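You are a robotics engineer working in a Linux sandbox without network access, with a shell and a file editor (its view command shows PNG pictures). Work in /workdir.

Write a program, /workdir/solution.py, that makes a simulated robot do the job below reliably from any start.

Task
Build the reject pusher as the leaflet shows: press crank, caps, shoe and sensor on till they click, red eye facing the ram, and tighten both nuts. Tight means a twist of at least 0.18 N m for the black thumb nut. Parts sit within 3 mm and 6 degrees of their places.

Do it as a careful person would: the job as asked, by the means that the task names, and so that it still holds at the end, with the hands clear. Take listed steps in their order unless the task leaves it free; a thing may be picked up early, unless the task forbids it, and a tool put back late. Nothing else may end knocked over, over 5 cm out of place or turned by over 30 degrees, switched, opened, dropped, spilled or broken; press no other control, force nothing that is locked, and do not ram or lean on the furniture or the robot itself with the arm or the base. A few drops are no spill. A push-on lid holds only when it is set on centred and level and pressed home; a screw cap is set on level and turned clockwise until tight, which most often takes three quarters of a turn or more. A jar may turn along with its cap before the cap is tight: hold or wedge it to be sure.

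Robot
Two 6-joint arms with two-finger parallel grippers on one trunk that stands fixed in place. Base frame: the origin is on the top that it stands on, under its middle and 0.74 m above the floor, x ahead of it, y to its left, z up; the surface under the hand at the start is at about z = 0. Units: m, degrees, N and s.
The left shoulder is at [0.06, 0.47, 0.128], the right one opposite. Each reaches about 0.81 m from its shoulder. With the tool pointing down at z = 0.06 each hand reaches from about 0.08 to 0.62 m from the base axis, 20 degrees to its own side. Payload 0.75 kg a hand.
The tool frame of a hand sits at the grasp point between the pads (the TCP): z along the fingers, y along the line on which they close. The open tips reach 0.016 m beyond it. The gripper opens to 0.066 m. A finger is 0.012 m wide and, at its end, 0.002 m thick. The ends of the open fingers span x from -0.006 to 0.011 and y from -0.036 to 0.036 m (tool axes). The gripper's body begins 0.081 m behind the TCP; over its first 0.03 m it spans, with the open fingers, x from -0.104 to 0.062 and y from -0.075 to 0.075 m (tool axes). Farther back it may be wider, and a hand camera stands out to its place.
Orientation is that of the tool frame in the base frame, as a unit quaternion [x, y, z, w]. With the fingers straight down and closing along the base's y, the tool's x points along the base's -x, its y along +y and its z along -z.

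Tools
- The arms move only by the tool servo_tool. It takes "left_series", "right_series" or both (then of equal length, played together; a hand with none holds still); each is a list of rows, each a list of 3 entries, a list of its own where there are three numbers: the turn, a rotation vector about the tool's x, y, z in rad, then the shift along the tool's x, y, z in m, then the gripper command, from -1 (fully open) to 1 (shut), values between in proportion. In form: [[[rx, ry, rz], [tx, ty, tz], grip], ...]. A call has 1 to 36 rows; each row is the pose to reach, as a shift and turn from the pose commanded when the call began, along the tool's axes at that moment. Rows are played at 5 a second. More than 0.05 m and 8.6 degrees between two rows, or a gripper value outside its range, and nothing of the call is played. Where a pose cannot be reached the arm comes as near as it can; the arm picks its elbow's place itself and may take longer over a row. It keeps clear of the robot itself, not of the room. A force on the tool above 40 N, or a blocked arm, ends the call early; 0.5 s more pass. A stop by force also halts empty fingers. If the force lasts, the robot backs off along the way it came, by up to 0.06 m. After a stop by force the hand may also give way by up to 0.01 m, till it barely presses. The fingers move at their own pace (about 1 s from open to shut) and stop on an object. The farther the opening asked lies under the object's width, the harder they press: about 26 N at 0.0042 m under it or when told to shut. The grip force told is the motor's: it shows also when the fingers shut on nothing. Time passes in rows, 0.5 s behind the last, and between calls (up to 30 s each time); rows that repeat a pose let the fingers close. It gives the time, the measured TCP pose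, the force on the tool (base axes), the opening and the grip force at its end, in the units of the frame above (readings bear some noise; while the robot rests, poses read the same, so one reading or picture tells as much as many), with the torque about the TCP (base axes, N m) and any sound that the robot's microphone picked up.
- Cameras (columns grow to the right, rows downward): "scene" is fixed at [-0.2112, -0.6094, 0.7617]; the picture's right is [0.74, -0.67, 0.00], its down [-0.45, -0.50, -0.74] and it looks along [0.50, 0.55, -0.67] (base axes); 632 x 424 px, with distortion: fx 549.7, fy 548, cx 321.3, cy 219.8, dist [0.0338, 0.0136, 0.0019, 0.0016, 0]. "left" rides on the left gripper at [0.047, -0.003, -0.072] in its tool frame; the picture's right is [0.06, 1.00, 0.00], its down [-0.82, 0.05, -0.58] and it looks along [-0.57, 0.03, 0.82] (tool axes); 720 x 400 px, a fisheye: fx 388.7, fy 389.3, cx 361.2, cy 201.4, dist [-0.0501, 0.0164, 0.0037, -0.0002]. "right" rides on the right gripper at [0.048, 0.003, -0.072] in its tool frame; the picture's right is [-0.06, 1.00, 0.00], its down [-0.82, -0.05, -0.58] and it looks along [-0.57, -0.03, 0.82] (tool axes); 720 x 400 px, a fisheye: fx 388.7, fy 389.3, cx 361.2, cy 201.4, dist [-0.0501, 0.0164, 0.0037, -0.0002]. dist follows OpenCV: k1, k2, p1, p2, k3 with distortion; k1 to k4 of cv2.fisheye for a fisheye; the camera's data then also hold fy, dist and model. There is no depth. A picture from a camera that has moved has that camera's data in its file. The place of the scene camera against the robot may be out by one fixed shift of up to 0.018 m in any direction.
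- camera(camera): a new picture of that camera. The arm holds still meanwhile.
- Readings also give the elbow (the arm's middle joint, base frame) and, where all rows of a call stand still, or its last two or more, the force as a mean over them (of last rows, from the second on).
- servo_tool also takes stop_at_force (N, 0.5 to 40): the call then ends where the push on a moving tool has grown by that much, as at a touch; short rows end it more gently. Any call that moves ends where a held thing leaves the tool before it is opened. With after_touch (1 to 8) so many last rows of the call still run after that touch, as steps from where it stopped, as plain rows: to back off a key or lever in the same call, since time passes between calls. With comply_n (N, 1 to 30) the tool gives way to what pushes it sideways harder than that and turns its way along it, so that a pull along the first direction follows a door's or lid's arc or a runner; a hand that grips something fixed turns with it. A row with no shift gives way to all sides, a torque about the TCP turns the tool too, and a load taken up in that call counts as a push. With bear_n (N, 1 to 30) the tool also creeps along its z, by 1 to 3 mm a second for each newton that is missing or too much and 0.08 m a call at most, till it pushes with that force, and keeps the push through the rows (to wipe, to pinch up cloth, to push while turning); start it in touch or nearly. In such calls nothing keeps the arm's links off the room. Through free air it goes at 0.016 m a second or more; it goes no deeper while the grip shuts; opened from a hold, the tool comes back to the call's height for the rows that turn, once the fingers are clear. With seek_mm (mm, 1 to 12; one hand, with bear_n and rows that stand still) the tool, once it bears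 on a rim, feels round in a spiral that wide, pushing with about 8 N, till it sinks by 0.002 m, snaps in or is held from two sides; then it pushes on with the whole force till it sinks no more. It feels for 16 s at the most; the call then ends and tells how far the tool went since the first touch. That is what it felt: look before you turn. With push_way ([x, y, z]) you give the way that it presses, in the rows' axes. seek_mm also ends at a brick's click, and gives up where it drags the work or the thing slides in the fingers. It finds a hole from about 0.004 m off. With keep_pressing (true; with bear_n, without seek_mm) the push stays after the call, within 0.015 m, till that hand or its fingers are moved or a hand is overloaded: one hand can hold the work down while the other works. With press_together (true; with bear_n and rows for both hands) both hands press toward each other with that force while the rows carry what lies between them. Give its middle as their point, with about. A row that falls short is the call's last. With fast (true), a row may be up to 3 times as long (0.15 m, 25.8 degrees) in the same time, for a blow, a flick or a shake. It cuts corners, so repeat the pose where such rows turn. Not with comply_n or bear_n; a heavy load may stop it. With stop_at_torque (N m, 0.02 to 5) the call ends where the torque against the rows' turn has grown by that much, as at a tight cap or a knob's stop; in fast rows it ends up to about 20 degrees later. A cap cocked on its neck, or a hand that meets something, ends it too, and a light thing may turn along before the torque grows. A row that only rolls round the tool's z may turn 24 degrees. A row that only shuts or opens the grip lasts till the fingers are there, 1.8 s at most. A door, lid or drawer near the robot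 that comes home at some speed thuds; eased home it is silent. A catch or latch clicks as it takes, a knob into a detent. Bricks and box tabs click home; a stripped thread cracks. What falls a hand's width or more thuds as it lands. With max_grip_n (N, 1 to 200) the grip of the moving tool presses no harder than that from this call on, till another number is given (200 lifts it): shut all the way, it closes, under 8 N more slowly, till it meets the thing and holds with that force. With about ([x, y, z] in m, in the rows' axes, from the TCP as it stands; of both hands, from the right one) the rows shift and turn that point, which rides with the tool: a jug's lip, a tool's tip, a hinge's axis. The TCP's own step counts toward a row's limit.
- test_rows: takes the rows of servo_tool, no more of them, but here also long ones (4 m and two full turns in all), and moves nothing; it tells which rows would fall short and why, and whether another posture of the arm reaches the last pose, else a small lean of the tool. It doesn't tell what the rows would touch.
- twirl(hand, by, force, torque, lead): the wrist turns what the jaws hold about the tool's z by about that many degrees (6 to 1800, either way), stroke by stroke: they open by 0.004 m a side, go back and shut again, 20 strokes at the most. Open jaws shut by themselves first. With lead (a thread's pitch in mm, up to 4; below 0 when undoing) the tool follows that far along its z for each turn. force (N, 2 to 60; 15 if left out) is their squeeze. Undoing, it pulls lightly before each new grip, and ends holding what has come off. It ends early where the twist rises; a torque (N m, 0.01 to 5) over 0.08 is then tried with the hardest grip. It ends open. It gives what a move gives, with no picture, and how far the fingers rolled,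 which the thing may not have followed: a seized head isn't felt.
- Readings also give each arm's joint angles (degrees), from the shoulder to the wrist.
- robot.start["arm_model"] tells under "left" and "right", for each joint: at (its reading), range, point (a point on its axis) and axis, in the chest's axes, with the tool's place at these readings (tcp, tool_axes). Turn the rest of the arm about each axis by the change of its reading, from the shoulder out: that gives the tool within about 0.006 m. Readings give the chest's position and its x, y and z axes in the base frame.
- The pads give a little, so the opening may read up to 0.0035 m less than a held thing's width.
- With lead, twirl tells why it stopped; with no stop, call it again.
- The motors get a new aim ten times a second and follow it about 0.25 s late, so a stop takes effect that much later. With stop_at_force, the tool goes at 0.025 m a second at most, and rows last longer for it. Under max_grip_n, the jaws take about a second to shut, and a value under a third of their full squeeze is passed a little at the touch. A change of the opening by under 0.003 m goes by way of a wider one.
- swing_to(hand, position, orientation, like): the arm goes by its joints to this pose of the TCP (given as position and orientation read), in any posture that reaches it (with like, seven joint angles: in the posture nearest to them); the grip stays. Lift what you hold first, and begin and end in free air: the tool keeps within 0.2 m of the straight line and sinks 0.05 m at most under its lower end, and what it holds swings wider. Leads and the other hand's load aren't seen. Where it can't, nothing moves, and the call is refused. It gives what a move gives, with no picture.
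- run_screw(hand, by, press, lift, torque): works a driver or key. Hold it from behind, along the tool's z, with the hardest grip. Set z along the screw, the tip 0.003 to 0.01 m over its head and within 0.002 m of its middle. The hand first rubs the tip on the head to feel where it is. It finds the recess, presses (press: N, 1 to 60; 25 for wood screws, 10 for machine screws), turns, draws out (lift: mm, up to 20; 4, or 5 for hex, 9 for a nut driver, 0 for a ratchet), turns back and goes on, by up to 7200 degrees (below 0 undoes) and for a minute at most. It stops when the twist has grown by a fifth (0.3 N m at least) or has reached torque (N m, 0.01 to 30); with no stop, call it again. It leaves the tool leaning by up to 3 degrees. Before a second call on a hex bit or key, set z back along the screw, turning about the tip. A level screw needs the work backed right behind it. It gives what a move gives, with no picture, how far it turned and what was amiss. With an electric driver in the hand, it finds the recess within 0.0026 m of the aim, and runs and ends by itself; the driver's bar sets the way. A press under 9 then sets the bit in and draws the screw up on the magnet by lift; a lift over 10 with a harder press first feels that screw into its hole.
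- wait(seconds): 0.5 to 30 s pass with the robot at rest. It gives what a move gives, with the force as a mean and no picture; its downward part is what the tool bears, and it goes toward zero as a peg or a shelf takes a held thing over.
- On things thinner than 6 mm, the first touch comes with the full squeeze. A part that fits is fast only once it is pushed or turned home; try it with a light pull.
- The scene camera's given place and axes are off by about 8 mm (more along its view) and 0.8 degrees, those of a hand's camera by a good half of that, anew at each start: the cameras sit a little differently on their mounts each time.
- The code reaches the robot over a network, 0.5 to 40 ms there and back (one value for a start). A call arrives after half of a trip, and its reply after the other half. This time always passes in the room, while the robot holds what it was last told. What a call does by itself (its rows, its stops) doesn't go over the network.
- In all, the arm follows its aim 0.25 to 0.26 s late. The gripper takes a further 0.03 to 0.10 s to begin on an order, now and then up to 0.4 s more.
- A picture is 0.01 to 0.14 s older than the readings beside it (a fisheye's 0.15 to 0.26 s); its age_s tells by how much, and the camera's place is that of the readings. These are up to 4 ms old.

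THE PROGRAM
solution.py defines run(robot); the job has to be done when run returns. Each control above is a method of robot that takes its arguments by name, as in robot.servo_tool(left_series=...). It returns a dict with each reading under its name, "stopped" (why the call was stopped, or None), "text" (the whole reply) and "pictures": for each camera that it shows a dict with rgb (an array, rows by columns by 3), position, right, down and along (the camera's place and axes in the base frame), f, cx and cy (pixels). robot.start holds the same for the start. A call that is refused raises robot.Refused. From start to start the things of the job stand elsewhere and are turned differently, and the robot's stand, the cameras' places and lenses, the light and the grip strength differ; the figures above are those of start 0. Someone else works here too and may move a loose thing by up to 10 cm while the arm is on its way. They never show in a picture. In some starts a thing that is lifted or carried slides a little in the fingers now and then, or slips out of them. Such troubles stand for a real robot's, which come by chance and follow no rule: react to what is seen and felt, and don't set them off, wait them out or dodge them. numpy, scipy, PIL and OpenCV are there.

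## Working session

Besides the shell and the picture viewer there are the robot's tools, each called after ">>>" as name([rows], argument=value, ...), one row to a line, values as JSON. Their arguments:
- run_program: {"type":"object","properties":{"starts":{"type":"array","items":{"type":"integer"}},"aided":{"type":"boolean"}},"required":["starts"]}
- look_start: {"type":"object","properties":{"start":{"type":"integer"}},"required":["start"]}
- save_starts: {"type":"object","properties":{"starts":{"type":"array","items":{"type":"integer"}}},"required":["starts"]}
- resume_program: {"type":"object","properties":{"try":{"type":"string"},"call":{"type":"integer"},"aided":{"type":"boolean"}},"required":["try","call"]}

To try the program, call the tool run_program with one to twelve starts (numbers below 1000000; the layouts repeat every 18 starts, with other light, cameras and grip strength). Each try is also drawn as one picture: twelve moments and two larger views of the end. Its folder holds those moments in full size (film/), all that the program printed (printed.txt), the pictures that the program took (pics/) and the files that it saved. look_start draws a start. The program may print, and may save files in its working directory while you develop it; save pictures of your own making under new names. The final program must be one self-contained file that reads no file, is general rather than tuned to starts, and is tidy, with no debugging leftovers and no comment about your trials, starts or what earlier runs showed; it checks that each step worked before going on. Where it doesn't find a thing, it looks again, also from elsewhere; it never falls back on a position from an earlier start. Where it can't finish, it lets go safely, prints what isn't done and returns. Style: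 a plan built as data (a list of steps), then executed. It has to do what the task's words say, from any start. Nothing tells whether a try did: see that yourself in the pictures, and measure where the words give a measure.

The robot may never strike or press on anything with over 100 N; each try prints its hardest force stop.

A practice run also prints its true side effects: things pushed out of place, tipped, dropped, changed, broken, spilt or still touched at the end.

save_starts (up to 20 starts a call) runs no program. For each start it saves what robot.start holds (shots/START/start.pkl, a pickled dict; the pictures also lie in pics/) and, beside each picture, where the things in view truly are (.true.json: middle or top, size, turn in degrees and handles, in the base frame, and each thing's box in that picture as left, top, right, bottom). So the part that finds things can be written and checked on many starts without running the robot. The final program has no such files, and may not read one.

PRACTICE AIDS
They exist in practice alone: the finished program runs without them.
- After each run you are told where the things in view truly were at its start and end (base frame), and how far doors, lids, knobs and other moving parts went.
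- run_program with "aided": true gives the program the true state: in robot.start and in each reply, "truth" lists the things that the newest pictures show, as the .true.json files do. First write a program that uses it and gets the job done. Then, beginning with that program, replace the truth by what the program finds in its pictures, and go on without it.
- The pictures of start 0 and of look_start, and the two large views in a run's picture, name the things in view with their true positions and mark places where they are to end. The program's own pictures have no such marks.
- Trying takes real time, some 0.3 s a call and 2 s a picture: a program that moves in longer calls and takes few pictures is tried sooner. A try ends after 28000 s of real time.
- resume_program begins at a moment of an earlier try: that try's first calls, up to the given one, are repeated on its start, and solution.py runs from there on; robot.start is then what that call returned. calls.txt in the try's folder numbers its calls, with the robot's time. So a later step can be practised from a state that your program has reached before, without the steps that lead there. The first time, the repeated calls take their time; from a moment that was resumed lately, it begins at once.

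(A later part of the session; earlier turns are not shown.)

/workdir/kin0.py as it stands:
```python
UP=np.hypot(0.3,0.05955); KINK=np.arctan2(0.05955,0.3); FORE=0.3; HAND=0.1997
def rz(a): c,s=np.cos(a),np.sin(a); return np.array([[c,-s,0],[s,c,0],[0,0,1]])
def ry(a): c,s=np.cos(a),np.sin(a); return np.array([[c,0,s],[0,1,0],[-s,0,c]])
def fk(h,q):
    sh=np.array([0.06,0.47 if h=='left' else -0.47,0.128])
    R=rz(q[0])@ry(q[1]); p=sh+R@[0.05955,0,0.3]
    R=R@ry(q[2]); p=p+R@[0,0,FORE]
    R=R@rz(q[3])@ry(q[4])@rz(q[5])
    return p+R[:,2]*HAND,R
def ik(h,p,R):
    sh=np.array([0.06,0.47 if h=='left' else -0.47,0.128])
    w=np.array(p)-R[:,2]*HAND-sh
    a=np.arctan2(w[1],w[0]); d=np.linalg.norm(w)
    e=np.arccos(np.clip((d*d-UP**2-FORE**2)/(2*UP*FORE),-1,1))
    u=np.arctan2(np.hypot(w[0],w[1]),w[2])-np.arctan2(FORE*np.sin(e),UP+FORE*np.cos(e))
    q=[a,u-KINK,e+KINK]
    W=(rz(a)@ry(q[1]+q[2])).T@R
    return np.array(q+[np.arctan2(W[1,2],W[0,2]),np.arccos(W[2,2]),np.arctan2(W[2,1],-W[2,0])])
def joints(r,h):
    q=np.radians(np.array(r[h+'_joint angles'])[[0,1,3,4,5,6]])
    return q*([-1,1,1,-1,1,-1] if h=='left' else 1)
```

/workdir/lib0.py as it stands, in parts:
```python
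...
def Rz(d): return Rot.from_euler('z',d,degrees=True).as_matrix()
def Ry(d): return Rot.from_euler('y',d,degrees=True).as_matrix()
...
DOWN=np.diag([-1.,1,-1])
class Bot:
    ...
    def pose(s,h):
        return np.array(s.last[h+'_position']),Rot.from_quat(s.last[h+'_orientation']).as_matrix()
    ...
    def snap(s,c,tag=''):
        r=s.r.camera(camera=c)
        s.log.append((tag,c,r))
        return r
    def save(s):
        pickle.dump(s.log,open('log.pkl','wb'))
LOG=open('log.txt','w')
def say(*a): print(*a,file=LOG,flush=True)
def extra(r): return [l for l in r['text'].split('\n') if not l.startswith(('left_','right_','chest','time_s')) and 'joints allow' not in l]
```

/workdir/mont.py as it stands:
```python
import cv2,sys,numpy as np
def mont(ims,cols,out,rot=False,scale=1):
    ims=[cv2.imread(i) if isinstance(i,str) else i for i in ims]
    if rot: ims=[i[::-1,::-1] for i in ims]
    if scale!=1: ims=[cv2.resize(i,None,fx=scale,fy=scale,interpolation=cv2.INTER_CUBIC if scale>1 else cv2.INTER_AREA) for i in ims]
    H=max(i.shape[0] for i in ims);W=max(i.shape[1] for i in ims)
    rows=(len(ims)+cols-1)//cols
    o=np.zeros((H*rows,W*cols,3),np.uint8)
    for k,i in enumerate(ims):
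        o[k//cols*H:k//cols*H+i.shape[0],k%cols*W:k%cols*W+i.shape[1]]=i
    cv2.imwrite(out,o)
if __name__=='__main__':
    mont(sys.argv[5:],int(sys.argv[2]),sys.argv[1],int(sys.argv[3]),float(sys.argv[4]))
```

```bash
cd /workdir; cat runs/004*/log.txt
```

```text
left cmd [0.3  0.4  0.25] err mm [ 1.9 -0.6 -3.2] deg [-0.3  0.5  0. ] F [8.8, -4.5, 2.8] stop None t 2.2 []
right cmd [ 0.25 -0.2   0.14] err mm [ 1.4  1.2 -3. ] deg [-0.5  0.3  0. ] F [9.5, 11.2, 2.2] stop None t 3.7 []
0.01 [ 251.3 -198.8  136.9] [-0.1  0.  -0.1] [8.76, 10.73, 2.16] 0.7 0.32  
0.01 [ 251.2 -198.9  136.8] [-0.1 -0.1 -0.1] [8.25, 10.63, 2.23] 0.7 0.55  
0.01 [ 251.1 -199.   136.8] [-0.1 -0.1  0. ] [7.79, 10.25, 2.09] 0.8 1.17  
0.01 [ 251.  -199.1  136.7] [-0.1 -0.1 -0.1] [7.62, 9.77, 1.88] 0.7 0.31  
0.01 [ 250.9 -199.1  136.7] [-0.1  0.   0. ] [7.08, 9.5, 1.46] 0.7 0.37  
0.01 [ 250.7 -199.2  136.5] [-0.2 -0.1 -0.2] [7.22, 8.76, 1.41] 0.7 0.32  
0.2 [ 250.7 -199.3  136.5] [ 0.  -0.1  0. ] [7.1, 7.9, 1.5] 0.7 0.33  
0.2 [ 250.6 -199.3  136.5] [-0.1  0.   0. ] [6.3, 7.6, 1.3] 0.8 0.31  
0.2 [ 250.5 -199.3  136.5] [-0.1  0.   0. ] [5.4, 6.8, 1.5] 0.7 0.31  
0.2 [ 250.5 -199.4  136.5] [ 0.  -0.1  0. ] [5.7, 7.0, 1.2] 0.7 0.83  
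0.2 [ 250.4 -199.4  136.5] [-0.1  0.   0. ] [4.4, 6.8, 1.2] 0.7 0.31  
0.2 [ 250.4 -199.4  136.5] [0. 0. 0.] [3.9, 3.0, -0.8] 0.7 0.32  
0.45 [ 249.9 -199.5  136.6] [-0.5 -0.1  0.1] [1.0, -0.8, -4.9] 0.8 0.32  
0.45 [ 249.7 -199.3  136.8] [-0.2  0.2  0.2] [-0.1, -3.8, -5.6] 0.7 0.29  
0.45 [ 249.6 -199.   137. ] [-0.1  0.3  0.2] [-0.6, -2.6, -4.7] 0.7 0.32  
0.45 [ 249.5 -198.7  137.3] [-0.1  0.3  0.3] [-2.0, -3.7, -3.9] 0.7 0.3  
0.45 [ 249.3 -198.4  137.5] [-0.2  0.3  0.2] [-1.5, -4.1, -5.8] 0.7 0.77  
0.45 [ 249.4 -198.1  137.9] [0.1 0.3 0.4] [-4.0, -6.9, -7.2] 0.8 0.33  
0.9 [ 248.8 -197.   138.5] [-0.6  1.1  0.6] [-3.5, -8.1, -5.5] 0.7 0.36  
0.9 [ 248.9 -196.8  138.7] [0.1 0.2 0.2] [-4.2, -7.6, -5.7] 0.7 0.32  
0.9 [ 248.8 -195.4  140. ] [-0.1  1.4  1.3] [-6.4, -9.1, -6.2] 0.7 0.31  
0.9 [ 248.9 -195.2  140.1] [0.1 0.2 0.1] [-5.1, -9.4, -5.3] 0.7 0.29  
0.9 [ 248.9 -194.   141.1] [0.  1.2 1. ] [-5.4, -10.7, -4.7] 0.8 0.31  
0.9 [ 248.9 -192.9  141.5] [0.  1.1 0.4] [-6.3, -10.8, -5.3] 0.7 0.73  
3 [ 249.1 -189.6  141.7] [0.2 3.3 0.2] [-7.0, -11.5, -5.0] 0.7 0.34  
3 [ 249.4 -186.6  141.7] [0.3 3.  0. ] [-5.2, -11.0, -4.9] 0.7 0.4  
3 [ 249.1 -184.   141.4] [-0.3  2.6 -0.3] [-5.4, -11.0, -5.1] 0.7 0.32  
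3 [ 248.5 -181.4  141.8] [-0.6  2.6  0.4] [-6.6, -12.2, -6.1] 0.8 0.42  
3 [ 249.1 -178.3  141.8] [0.6 3.1 0. ] [-5.7, -11.6, -4.0] 0.7 0.42  
3 [ 249.3 -175.   142. ] [0.2 3.3 0.2] [-4.9, -12.1, -4.6] 0.7 0.45  
3 [ 249.3 -172.6  142.1] [0.  2.4 0.1] [-6.6, -12.3, -5.4] 0.7 0.79  
3 [ 249.2 -169.3  142.2] [-0.1  3.3  0.1] [-6.7, -11.5, -5.0] 0.8 0.31  
3x3 [ 249.1 -165.8  142.2] [-0.1  3.5  0. ] [-6.05, -11.69, -5.15] 1.1 0.5  
3x3 [ 248.9 -163.4  141.8] [-0.2  2.4 -0.4] [-6.69, -11.82, -4.88] 1.1 0.46  
3x3 [ 249.2 -160.2  142.4] [0.3 3.2 0.6] [-6.44, -11.68, -4.94] 1.1 0.47  
3x3 [ 248.9 -157.   142.1] [-0.3  3.2 -0.3] [-6.43, -12.14, -5.22] 1.1 0.49  
3x3 [ 249.3 -153.7  142.2] [0.4 3.3 0.1] [-6.18, -11.91, -5.37] 1.2 1.06  
3x3 [ 249.1 -150.9  141.8] [-0.2  2.8 -0.4] [-6.11, -12.44, -5.17] 1.1 0.47  
3x3 [ 249.  -147.7  142.4] [-0.1  3.2  0.6] [-6.35, -12.22, -5.5] 1.1 0.45  
3x3 [ 249.4 -144.4  141.9] [ 0.4  3.3 -0.5] [-6.24, -12.4, -4.93] 1.1 0.47  
3c [ 249.1 -142.   141.7] [-0.3  2.4 -0.2] [-6.1, -12.5, -5.6] 0.7 0.34  
3c [ 249.1 -139.1  142.2] [0.  2.9 0.5] [-6.3, -13.0, -5.2] 0.7 0.77  
3c [ 249.2 -136.3  141.7] [ 0.1  2.8 -0.5] [-5.9, -12.0, -4.9] 0.8 0.38  
3c [ 250.1 -133.2  142.3] [0.9 3.1 0.6] [-5.6, -13.5, -4.5] 0.7 0.5  
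3c [ 249.4 -130.6  141.9] [-0.7  2.6 -0.4] [-5.9, -12.7, -5.1] 0.7 0.33  
3c [ 249.  -127.4  141.8] [-0.4  3.2 -0.1] [-6.7, -12.5, -5.3] 0.7 0.33  
3s [ 249.9 -124.1  142.6] [0.9 3.3 0.8] [-7.0, -12.5, -4.7] 0.8 0.38  
3s [ 249.1 -121.1  142.6] [-0.8  3.   0. ] [-6.1, -12.4, -5.3] 0.7 0.33  
3s [ 249.8 -117.7  142.6] [0.7 3.4 0. ] [-6.2, -12.9, -5.0] 0.7 0.82  
3s [ 249.4 -114.4  142.7] [-0.4  3.3  0.1] [-6.9, -14.0, -6.1] 0.7 0.33  
3s [ 249.7 -111.9  141.7] [ 0.3  2.5 -1. ] [-6.1, -14.0, -4.8] 0.7 0.32  
3s [ 249.8 -109.   142.3] [0.1 2.9 0.6] [-6.7, -13.2, -5.3] 0.8 0.33  
back [ 249.7 -204.4   37.5] [-1.000e-01 -9.540e+01 -1.048e+02] [7.7, 11.9, -2.8] 1.5 0.66  
bear [ 249.8 -204.9   35.4] [ 0.1 -0.5 -2.1] [6.46, 10.15, -0.51] 0.9 0.41  
bear [ 250.6 -204.2   34.3] [ 0.8  0.7 -1.1] [5.05, 7.35, 1.75] 0.9 0.93  
bear [ 251.1 -203.1   33.6] [ 0.5  1.1 -0.7] [3.16, 4.21, 4.41] 0.9 0.48  
bear [ 251.4 -202.8   30.1] [ 0.3  0.3 -3.5] [2.37, 2.83, 6.15] 0.9 0.42  
bear15 [ 253.4 -200.3   24.2] [ 2.   2.5 -5.9] [1.34, 2.86, 19.33] 2.6 1.78  
bear15 [ 253.4 -200.3   24.2] [0. 0. 0.] [0.89, 2.38, 19.76] 2.5 2.45  
still [ 253.4 -200.3   24.2] [0. 0. 0.] [0.75, 2.33, 16.22] 1.1 0.87  
up [ 252.6 -201.6   24.5] [-0.8 -1.3  0.3] [0.0, 0.1, 4.6] 0.7 0.61  
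up [ 250.4 -204.5   24.3] [-2.2 -2.9 -0.2] [-0.9, -0.1, -2.7] 0.7 0.58  
up [ 248.4 -207.8   24.4] [-2.  -3.3  0.1] [0.7, 0.6, -6.5] 0.8 0.96  
up [ 246.8 -209.5   25.9] [-1.6 -1.7  1.5] [-1.4, -1.7, -9.6] 0.7 0.32  
up [ 247.1 -209.4   31.1] [0.3 0.1 5.2] [-1.2, -1.5, -10.3] 0.7 0.53  
up [ 246.7 -209.6   36.1] [-0.4 -0.2  5. ] [-1.5, -2.0, -8.7] 0.7 0.34  
down [ 252.4 -202.1   24.4] [  5.7   7.5 -11.7] [-0.7, -2.2, -1.0] 2.0 1.1 stopped in row 7 (right hand): the force on the tool changed by as much as was asked; the commanded pose now lies on the row's line, as far along as the tool got ["stopped in row 7 (right hand): the force on the tool changed by as much as was asked; the commanded pose now lies on the row's line, as far along as the tool got"]
still [ 252.2 -202.5   24.4] [-0.2 -0.4  0. ] [-1.36, -2.34, -1.23] 1.2 0.53  
dn [ 252.7 -201.8   24.3] [ 0.5  0.7 -0.1] [-1.12, -1.33, 9.09] 1.1 1.62  
dn [ 253.8 -199.6   24.2] [ 1.1  2.2 -0.1] [-1.04, -0.99, 20.25] 1.1 0.88  
dn [ 255.4 -197.6   24.2] [1.6 2.  0. ] [-0.66, -0.84, 29.87] 1.1 0.84  
dn [ 256.9 -195.5   24.1] [ 1.5  2.1 -0.1] [-2.58, -2.55, 38.0] 1.1 0.91  
dn [ 257.7 -194.7   24.7] [0.8 0.8 0.6] [-1.9, -1.7, -0.9] 0.9 0.66 stopped in row 2 (right hand): the force on the tool passed its limit at 47 N (the readings are from after the stop); the commanded pose is now the measured one ['stops so far: 1, the hardest at 47 N', 'stopped in row 2 (right hand): the force on the tool passed its limit at 47 N (the readings are from after the stop); the commanded pose is now the measured one']
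dn [ 257.9 -194.4   24.7] [0.2 0.3 0. ] [-1.13, -1.22, 7.62] 1.1 1.36  ['stops so far: 1, the hardest at 47 N']
dn [ 259.3 -192.6   24.7] [1.4 1.8 0. ] [-1.95, -3.67, 18.35] 1.1 0.8  ['stops so far: 1, the hardest at 47 N']
dn [ 260.7 -190.3   24.6] [ 1.4  2.3 -0.1] [-4.95, -6.89, 25.95] 1.1 0.8  ['stops so far: 1, the hardest at 47 N']
up [ 253.3 -201.    50.1] [ -7.4 -10.7  25.5] [-0.1, -2.2, -9.4] 1.5 1.14  ['stops so far: 1, the hardest at 47 N']
seek [ 256.4 -188.9   24.8] [  3.1  12.1 -25.3] [1.57, 0.87, 12.12] 19.6 14.81  ['the right tool went since the first touch: [-0.003, 0.0029, 0.0]', 'stops so far: 1, the hardest at 47 N']
up [ 251.7 -195.8   56. ] [-4.7 -6.9 31.2] [-0.2, -1.8, -8.6] 1.5 1.37  ['stops so far: 1, the hardest at 47 N']
```

```bash
cd /workdir; cat >> kin0.py <<'E'
def jmove(b,h,p,R,grip=None,hold=2):
    if grip is not None: b.grip[h]=grip
    p0,R0=b.cmd[h]; q0=ik(h,p0,R0); q1=ik(h,p,R)
    n=1
    while True:
        P=[fk(h,q0+(q1-q0)*k/n) for k in range(n+1)]
        if all(np.linalg.norm(a[0]-c[0])<0.045 and Rot.from_matrix(a[1].T@c[1]).magnitude()<0.14 for a,c in zip(P,P[1:])): break
        n+=1
    P=P[1:]+[P[-1]]*hold
    while P:
        p0,R0=b.cmd[h]
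        rows=[[list(Rot.from_matrix(R0.T@R).as_rotvec()),list(R0.T@(p-p0)),b.grip[h]] for p,R in P[:18]]
        b.last=b.r.servo_tool(**{h+'_series':rows}); b.cmd[h]=P[len(rows)-1]; P=P[18:]
        if b.last['stopped']: say('STOP',b.last['stopped']); b.cmd[h]=b.pose(h); break
    b.log.append(('move',h,b.last,*b.cmd[h]))
    say(h,b.cmd[h][0].round(3),((b.pose(h)[0]-b.cmd[h][0])*1000).round(1),extra(b.last))
def feasible(h,p,R):
    q=np.degrees(ik(h,p,R))
    return q[2]>30 and q[1]<68 and 10<q[4]<122 and abs(q[5])<170 and abs(q[3])<100
E
cat lib0.py kin0.py > solution.py; cat >> solution.py <<'E'
def run(robot):
    b=Bot(robot)
    T=robot.start['truth']; T=T['things'] if isinstance(T,dict) else T
    say(T)
    park={'left':[0.3,0.4,0.2],'right':[0.3,-0.4,0.2]}
    for h in park: jmove(b,h,park[h],DOWN)
    def views(h,tag,c,specs):
        jmove(b,h,[c[0],c[1],0.17],DOWN)
        for yaw,pitch,up,back in specs:
            R=Rz(yaw)@Ry(pitch)@DOWN
            p=np.array(c)+[0,0,up]-Rz(yaw)@[back,0,0]
            if feasible(h,p,R):
                jmove(b,h,p,R); b.snap(h,tag)
        jmove(b,h,[c[0],c[1],0.17],DOWN)
    get=lambda n:[t for t in T if n in t['name']]
    base=get('pusher base')[0]; c=np.array(base['centre']); ex=Rz(base['yaw'])[:,0]
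    S=[(0,0,0.09,0),(0,-25,0.07,0.05),(0,20,0.13,0),(50,0,0.09,0.02),(90,-10,0.08,0.04),(130,10,0.1,0.02),(-50,0,0.09,0.02),(-90,-10,0.08,0.04),(-130,10,0.1,0.02),(180,0,0.09,0.03)]
    P=[(0,15,0.04,0),(0,-20,0.04,0.035),(90,-10,0.04,0.03),(-90,-10,0.04,0.03),(180,-10,0.04,0.03)]
    for h,s,names in (('left',-1,['sensor','crank','green ram','link']),('right',1,['bridge','nut','cap','shoe'])):
        views(h,'base',c+ex*s*0.05,S)
        for n in names: views(h,n,get(n)[0]['centre'],P)
        jmove(b,h,park[h],DOWN)
    b.save()
E
```

```text
(no output)
```

>>> run_program(starts=[10], aided=true)

```text
start 10: the program ran to its end; ended at 263 s after 157 calls; force stops 1, the hardest at 40 N; side effects: none; picture: runs/005_start10/film.png
truly, at the start (base frame, m): pusher base with its motor middle [0.28, 0.031, 0.034], turned -98.0 degrees; green ram middle [0.229, 0.323, 0.026], turned 51.0 degrees; purple link middle [0.303, 0.266, 0.019], turned -90.0 degrees; white bridge middle [0.045, -0.184, 0.005], turned 145.0 degrees; pink crank disc middle [0.436, 0.371, 0.014], turned -28.0 degrees; yellow pin cap middle [0.097, -0.295, 0.007], turned -41.0 degrees; yellow pin cap middle [0.36, -0.188, 0.007], turned 162.0 degrees; black thumb nut middle [0.216, -0.328, 0.016], turned -13.0 degrees; black thumb nut middle [0.306, -0.333, 0.016], turned -58.0 degrees; pink pusher shoe middle [0.133, -0.141, 0.01], turned 161.0 degrees; blue sensor middle [0.083, 0.244, 0.016], turned -62.0 degrees; leaflet middle [0.522, 0.053, 0.133], turned -97.0 degrees; left parts board of the reject pusher middle [0.263, 0.314, 0.008], turned -90.0 degrees; right parts board of the reject pusher middle [0.263, -0.246, 0.004], turned -90.0 degrees
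truly, at the end (base frame, m): pusher base with its motor middle [0.28, 0.031, 0.034], turned -98.0 degrees; green ram middle [0.229, 0.323, 0.026], turned 51.0 degrees; purple link middle [0.303, 0.266, 0.019], turned -90.0 degrees; white bridge middle [0.045, -0.184, 0.005], turned 145.0 degrees; pink crank disc middle [0.436, 0.371, 0.014], turned -28.0 degrees; yellow pin cap middle [0.097, -0.295, 0.007], turned -41.0 degrees; yellow pin cap middle [0.36, -0.188, 0.007], turned 162.0 degrees; black thumb nut middle [0.218, -0.326, 0.016], turned -13.0 degrees; black thumb nut middle [0.308, -0.332, 0.016], turned -58.0 degrees; pink pusher shoe middle [0.133, -0.141, 0.01], turned 161.0 degrees; blue sensor middle [0.083, 0.244, 0.016], turned -62.0 degrees; left parts board of the reject pusher middle [0.263, 0.314, 0.008], turned -90.0 degrees; right parts board of the reject pusher middle [0.265, -0.244, 0.004], turned -90.0 degrees; leaflet middle [0.522, 0.053, 0.133], turned -97.0 degrees
```

```bash
cd /workdir; grep -v '\[\]$' runs/005*/log.txt | cut -c1-300; cat lib0.py kin0.py | sed "s/open('log.txt','w')/None/" > dev0.py; cat > t.py <<'E'
from dev0 import *
from mont import mont
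L=pickle.load(open('runs/005_start10/log.pkl','rb'))
def jac(h,q):
    p,R=fk(h,q);J=np.zeros((6,6))
    for i in range(6):
        p1,R1=fk(h,q+np.eye(6)[i]*1e-6); J[:3,i]=(p1-p)/1e-6; J[3:,i]=Rot.from_matrix(R1@R.T).as_rotvec()/1e-6
    return J
for h in ('left','right'):
    E=[];T=[]
    for l in L:
        if l[0]=='move' and l[1]==h:
            r=l[2];q=joints(r,h); E.append(q-ik(h,l[3],l[4])); T.append(jac(h,q).T@np.r_[r.get(h+'_mean force',r[h+'_wrist_force']),r[h+'_torque']])
    E=np.array(E);T=np.array(T)
    for j in range(6):
        k,c=np.polyfit(T[:,j],E[:,j],1)
        print(h,j,'kp',round(1/k,1),'off deg',np.degrees(c).round(2),'res',np.degrees(np.std(E[:,j]-k*T[:,j]-c)).round(2),'tau pct',np.percentile(T[:,j],[5,25,50,75,95]).round(2),'lag',np.degrees(np.percentile(E[:,j],[10,90])).round(2))
ims={}
for l in L:
    if l[0]!='move': ims.setdefault(l[0],[]).append(l[2]['pictures'][l[1]]['rgb'][:,:,::-1])
print({k:len(v) for k,v in ims.items()})
mont([i[0:260,230:520] for k in ['sensor','crank','nut','cap','shoe'] for i in (ims[k]*2)[:5]],5,'v/a.png',1,1.3)
mont([i[0:300,100:620] for k in ['green ram','link','bridge'] for i in (ims[k]*2)[:4]],4,'v/b.png',1,0.9)
E
python3 t.py
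```

```text
[{'name': 'pusher base with its motor', 'centre': [0.28, 0.031, 0.034], 'size': [0.28, 0.12, 0.068], 'yaw': -98.0, 'tilt': 0, 'foot_top_z': [0.0, 0.068]}, {'name': 'green ram', 'centre': [0.229, 0.323, 0.026], 'size': [0.134, 0.024, 0.036], 'yaw': 51.0, 'tilt': 0, 'foot_top_z': [0.008, 0.044]}, {'na
right [ 0.097 -0.325  0.047] [-28.6  26.8  -0.5] ["right hand out of reach, approached as far as the arm can: row 2 (row 2: the arm would meet the robot's body; short by 0.006 m and 8.0 degrees)"]
right [ 0.127 -0.295  0.047] [-58.6  -3.4  -0.5] ["right hand out of reach, approached as far as the arm can: row 1 (row 1: the arm would meet the robot's body; short by 0.003 m and 8.0 degrees)"]
right [ 0.097 -0.295  0.17 ] [-21.1 -11.6 -75.1] ['right hand out of reach, approached as far as the arm can: row 1 (row 1: joint 6 at its end (1 is at the shoulder); short by 0.005 m and 7.0 degrees)']
STOP stopped in row 5 (right hand): the force on the tool passed its limit at 40 N (the readings are from after the stop); the commanded pose is now the measured one
right [ 0.257 -0.275  0.031] [0. 0. 0.] ['stops so far: 1, the hardest at 40 N', 'stopped in row 5 (right hand): the force on the tool passed its limit at 40 N (the readings are from after the stop); the commanded pose is now the measured one']
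right [ 0.098 -0.141  0.05 ] [-1.  -4.8 -0.6] ['stops so far: 1, the hardest at 40 N']
right [ 0.133 -0.171  0.05 ] [-1.7 -2.5 -6.5] ['stops so far: 1, the hardest at 40 N']
right [ 0.163 -0.141  0.05 ] [-2.8 -3.  -0.7] ['stops so far: 1, the hardest at 40 N']
right [ 0.133 -0.141  0.17 ] [ -1.1  -1.2 -10.8] ['stops so far: 1, the hardest at 40 N']
right [ 0.3 -0.4  0.2] [ 4.5  3.7 -2.3] ['stops so far: 1, the hardest at 40 N']
left 0 kp 645.6 off deg 0.0 res 0.21 tau pct [-0.55 -0.15 -0.03  0.17  0.4 ] lag [-0.27  0.27]
left 1 kp 1270.9 off deg 0.32 res 0.8 tau pct [-1.24 -0.22  0.33  0.94  1.45] lag [-0.55  1.53]
left 2 kp 614.5 off deg -0.07 res 0.18 tau pct [-3.96 -3.24 -1.25  3.38  4.33] lag [-0.51  0.39]
left 3 kp -200.2 off deg 0.14 res 0.42 tau pct [-0.23 -0.11  0.    0.12  0.28] lag [-0.26  0.72]
left 4 kp -1313.0 off deg 0.17 res 0.24 tau pct [-2.96 -1.71 -0.56  1.73  2.66] lag [-0.17  0.46]
left 5 kp -72.1 off deg 0.03 res 0.36 tau pct [-0.06 -0.03  0.    0.02  0.07] lag [-0.34  0.52]
right 0 kp 6.9 off deg 1.67 res 9.79 tau pct [-0.63 -0.18  0.01  0.39  0.81] lag [-0.2   0.61]
right 1 kp -297.3 off deg 0.04 res 4.54 tau pct [-1.32 -0.34  0.1   0.95  2.32] lag [-1.14  1.63]
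right 2 kp 162.4 off deg 0.99 res 4.96 tau pct [-4.7  -3.43 -0.95  3.58  5.13] lag [-0.51  0.8 ]
right 3 kp 13.5 off deg -2.35 res 6.77 tau pct [-0.33 -0.14  0.01  0.11  0.39] lag [-3.77  0.52]
right 4 kp -267.9 off deg -0.42 res 3.31 tau pct [-3.22 -1.86 -0.38  1.75  3.65] lag [-0.47  0.53]
right 5 kp -0.3 off deg 13.24 res 44.74 tau pct [-0.06 -0.02 -0.    0.03  0.05] lag [-0.54 11.83]
{'base': 20, 'sensor': 4, 'crank': 5, 'green ram': 5, 'link': 5, 'bridge': 4, 'nut': 5, 'cap': 4, 'shoe': 4}
```

View /workdir/v/a.png

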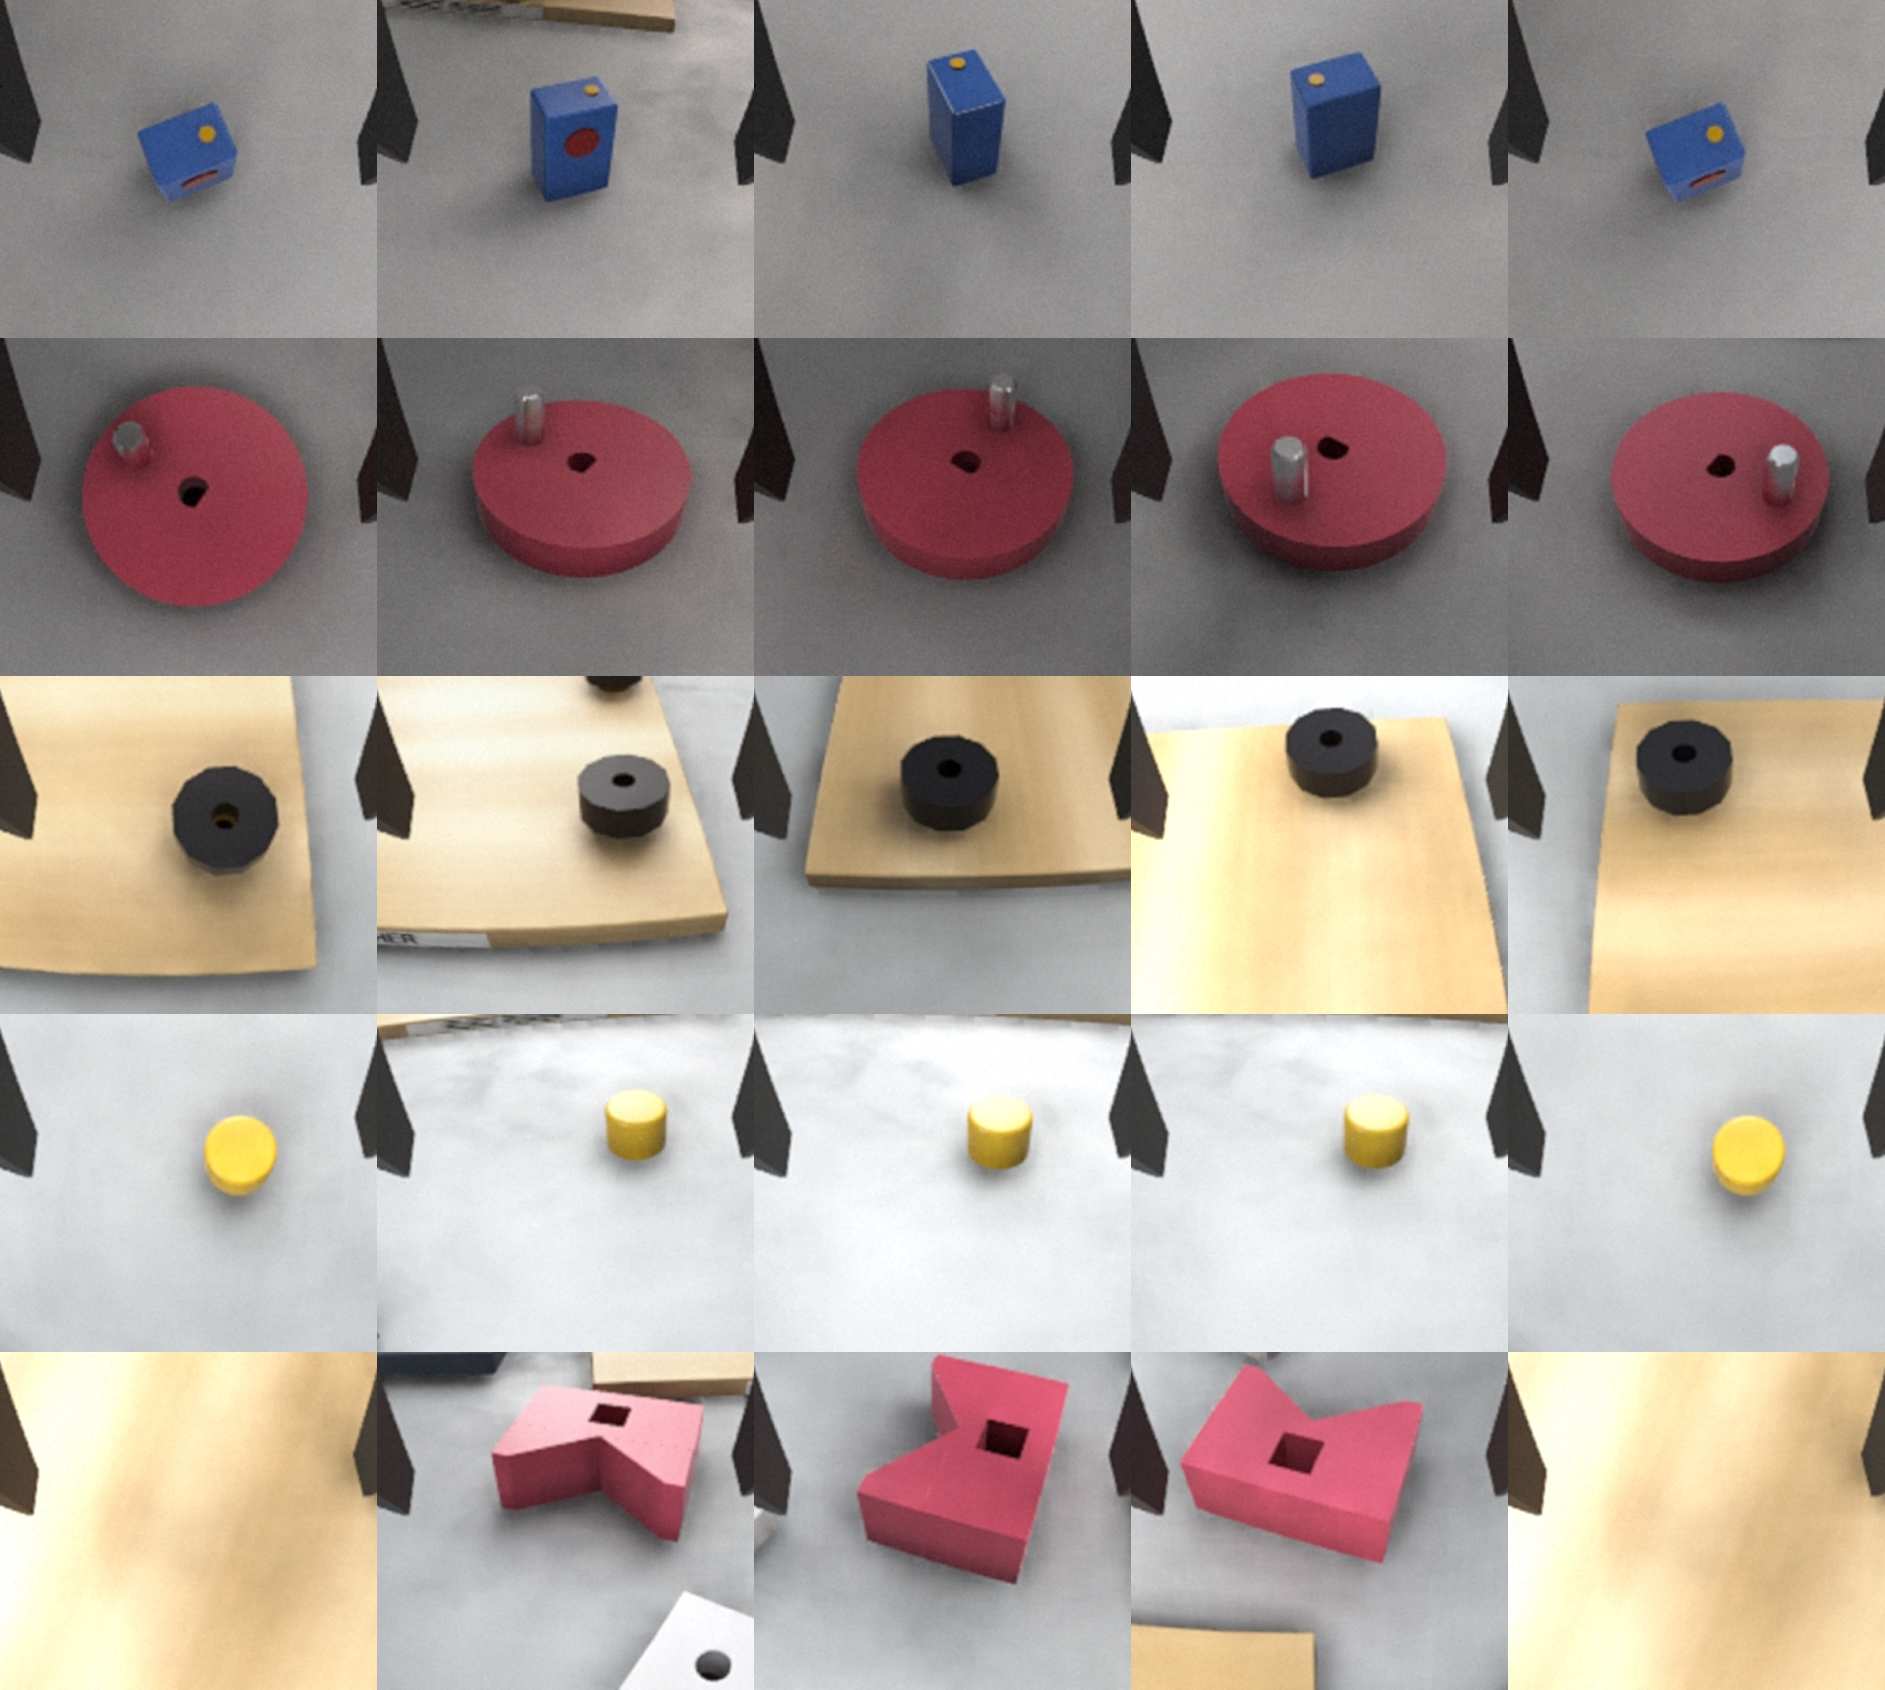

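View /workdir/v/b.png

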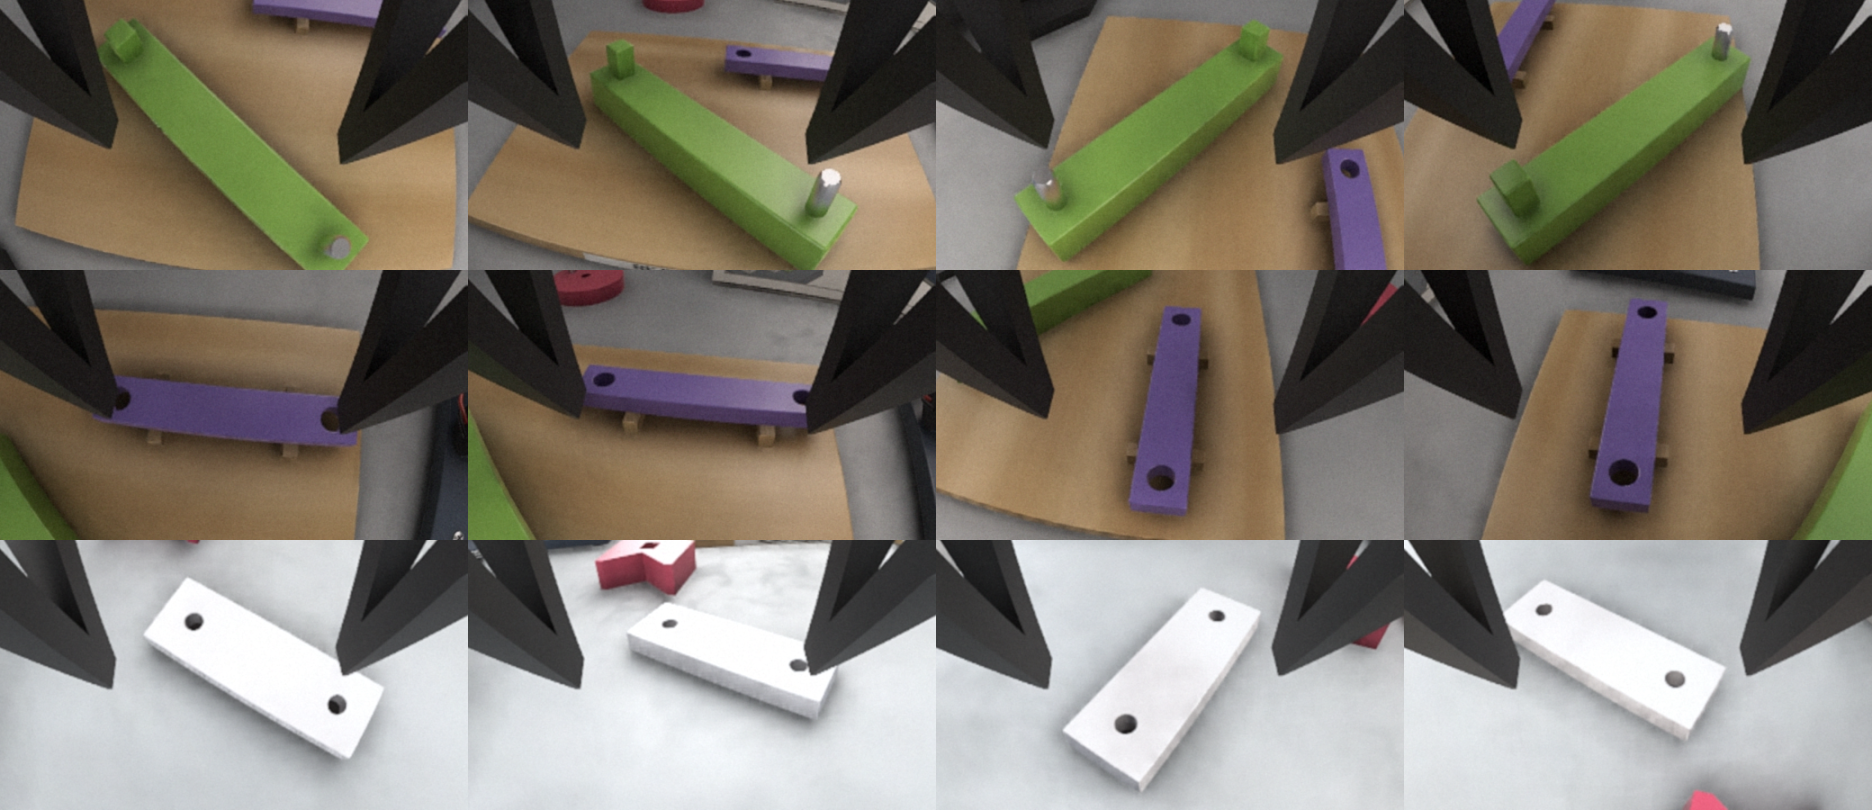

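```bash
cd /workdir; cat > t.py <<'E'
from dev0 import *
from mont import mont
L=pickle.load(open('runs/005_start10/log.pkl','rb'))
def jac(h,q,back):
    def f(q):
        p,R=fk(h,q); return p-R[:,2]*back,R
    p,R=f(q);J=np.zeros((6,6))
    for i in range(6):
        p1,R1=f(q+np.eye(6)[i]*1e-6); J[:3,i]=(p1-p)/1e-6; J[3:,i]=Rot.from_matrix(R1@R.T).as_rotvec()/1e-6
    return J
for back in (0.1997,0.15):
  for h in ('left','right'):
    E=[];T=[]
    for l in L:
        if l[0]=='move' and l[1]==h:
            r=l[2]
            if 'out of reach' in r['text']: break
            q=joints(r,h); E.append(q-ik(h,l[3],l[4])); T.append(jac(h,q,back).T@np.r_[r.get(h+'_mean force',r[h+'_wrist_force']),r[h+'_torque']])
    E=np.array(E);T=np.array(T)
    for j in range(6):
        k,c=np.polyfit(T[:,j],E[:,j],1)
        print(h,j,'kp',round(1/k,1),'off deg',np.degrees(c).round(2),'res',np.degrees(np.std(E[:,j]-k*T[:,j]-c)).round(2),'tau pct',np.percentile(T[:,j],[5,25,50,75,95]).round(2),'lag',np.degrees(np.percentile(E[:,j],[10,90])).round(2))
ims=[l[2]['pictures'][l[1]]['rgb'][:,:,::-1] for l in L if l[0]=='base']
mont([ims[0],ims[10],ims[4],ims[17]],2,'v/a.png',0,1.3889)
E
python3 t.py
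```

```text
left 0 kp 102.6 off deg 0.0 res 0.17 tau pct [-0.33 -0.2  -0.02  0.19  0.31] lag [-0.27  0.27]
left 1 kp 136.5 off deg 0.12 res 0.25 tau pct [-1.66 -1.29  1.37  2.18  2.97] lag [-0.55  1.53]
left 2 kp 239.8 off deg -0.1 res 0.14 tau pct [-1.39 -1.19 -1.01  1.57  1.68] lag [-0.51  0.39]
left 3 kp 43.3 off deg 0.14 res 0.4 tau pct [-0.1  -0.09 -0.01  0.09  0.12] lag [-0.26  0.72]
left 4 kp 86.2 off deg 0.16 res 0.18 tau pct [-0.31 -0.29  0.2   0.29  0.32] lag [-0.17  0.46]
left 5 kp -72.1 off deg 0.03 res 0.36 tau pct [-0.06 -0.03  0.    0.02  0.07] lag [-0.34  0.52]
right 0 kp 255.2 off deg 0.04 res 0.27 tau pct [-0.32 -0.16 -0.04  0.17  0.24] lag [-0.2   0.31]
right 1 kp 136.5 off deg -0.31 res 0.37 tau pct [-2.07 -1.44 -0.74  2.17  3.48] lag [-1.13  1.38]
right 2 kp 241.7 off deg 0.08 res 0.27 tau pct [-1.34 -1.21 -0.92  1.46  1.88] lag [-0.42  0.63]
right 3 kp -53.4 off deg -0.15 res 0.54 tau pct [-0.1  -0.08  0.04  0.08  0.1 ] lag [-0.93  0.58]
right 4 kp 100.0 off deg -0.01 res 0.27 tau pct [-0.38 -0.35 -0.14  0.34  0.37] lag [-0.4   0.41]
right 5 kp 21.2 off deg 0.14 res 0.57 tau pct [-0.05 -0.02  0.    0.03  0.04] lag [-0.6   0.86]
left 0 kp 113.6 off deg 0.0 res 0.18 tau pct [-0.3  -0.19 -0.02  0.16  0.3 ] lag [-0.27  0.27]
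left 1 kp 102.5 off deg 0.09 res 0.24 tau pct [-1.2  -0.86  0.95  1.73  2.17] lag [-0.55  1.53]
left 2 kp 321.8 off deg -0.09 res 0.14 tau pct [-1.9  -1.72 -1.13  2.05  2.27] lag [-0.51  0.39]
left 3 kp 43.4 off deg 0.14 res 0.41 tau pct [-0.09 -0.05  0.01  0.05  0.09] lag [-0.26  0.72]
left 4 kp -3923.6 off deg 0.17 res 0.25 tau pct [-0.8  -0.33 -0.14  0.27  0.56] lag [-0.17  0.46]
left 5 kp -72.1 off deg 0.03 res 0.36 tau pct [-0.06 -0.03  0.    0.02  0.07] lag [-0.34  0.52]
right 0 kp 212.1 off deg 0.04 res 0.26 tau pct [-0.34 -0.18  0.02  0.18  0.36] lag [-0.2   0.31]
right 1 kp 101.8 off deg -0.37 res 0.35 tau pct [-1.46 -0.91 -0.57  1.63  2.64] lag [-1.13  1.38]
right 2 kp 329.3 off deg 0.08 res 0.27 tau pct [-2.05 -1.81 -1.01  1.9   2.36] lag [-0.42  0.63]
right 3 kp -49.9 off deg -0.16 res 0.54 tau pct [-0.1  -0.06 -0.    0.06  0.1 ] lag [-0.93  0.58]
right 4 kp -803.4 off deg -0.03 res 0.33 tau pct [-0.79 -0.36  0.05  0.35  0.65] lag [-0.4   0.41]
right 5 kp 21.2 off deg 0.14 res 0.57 tau pct [-0.05 -0.02  0.    0.03  0.04] lag [-0.6   0.86]
```

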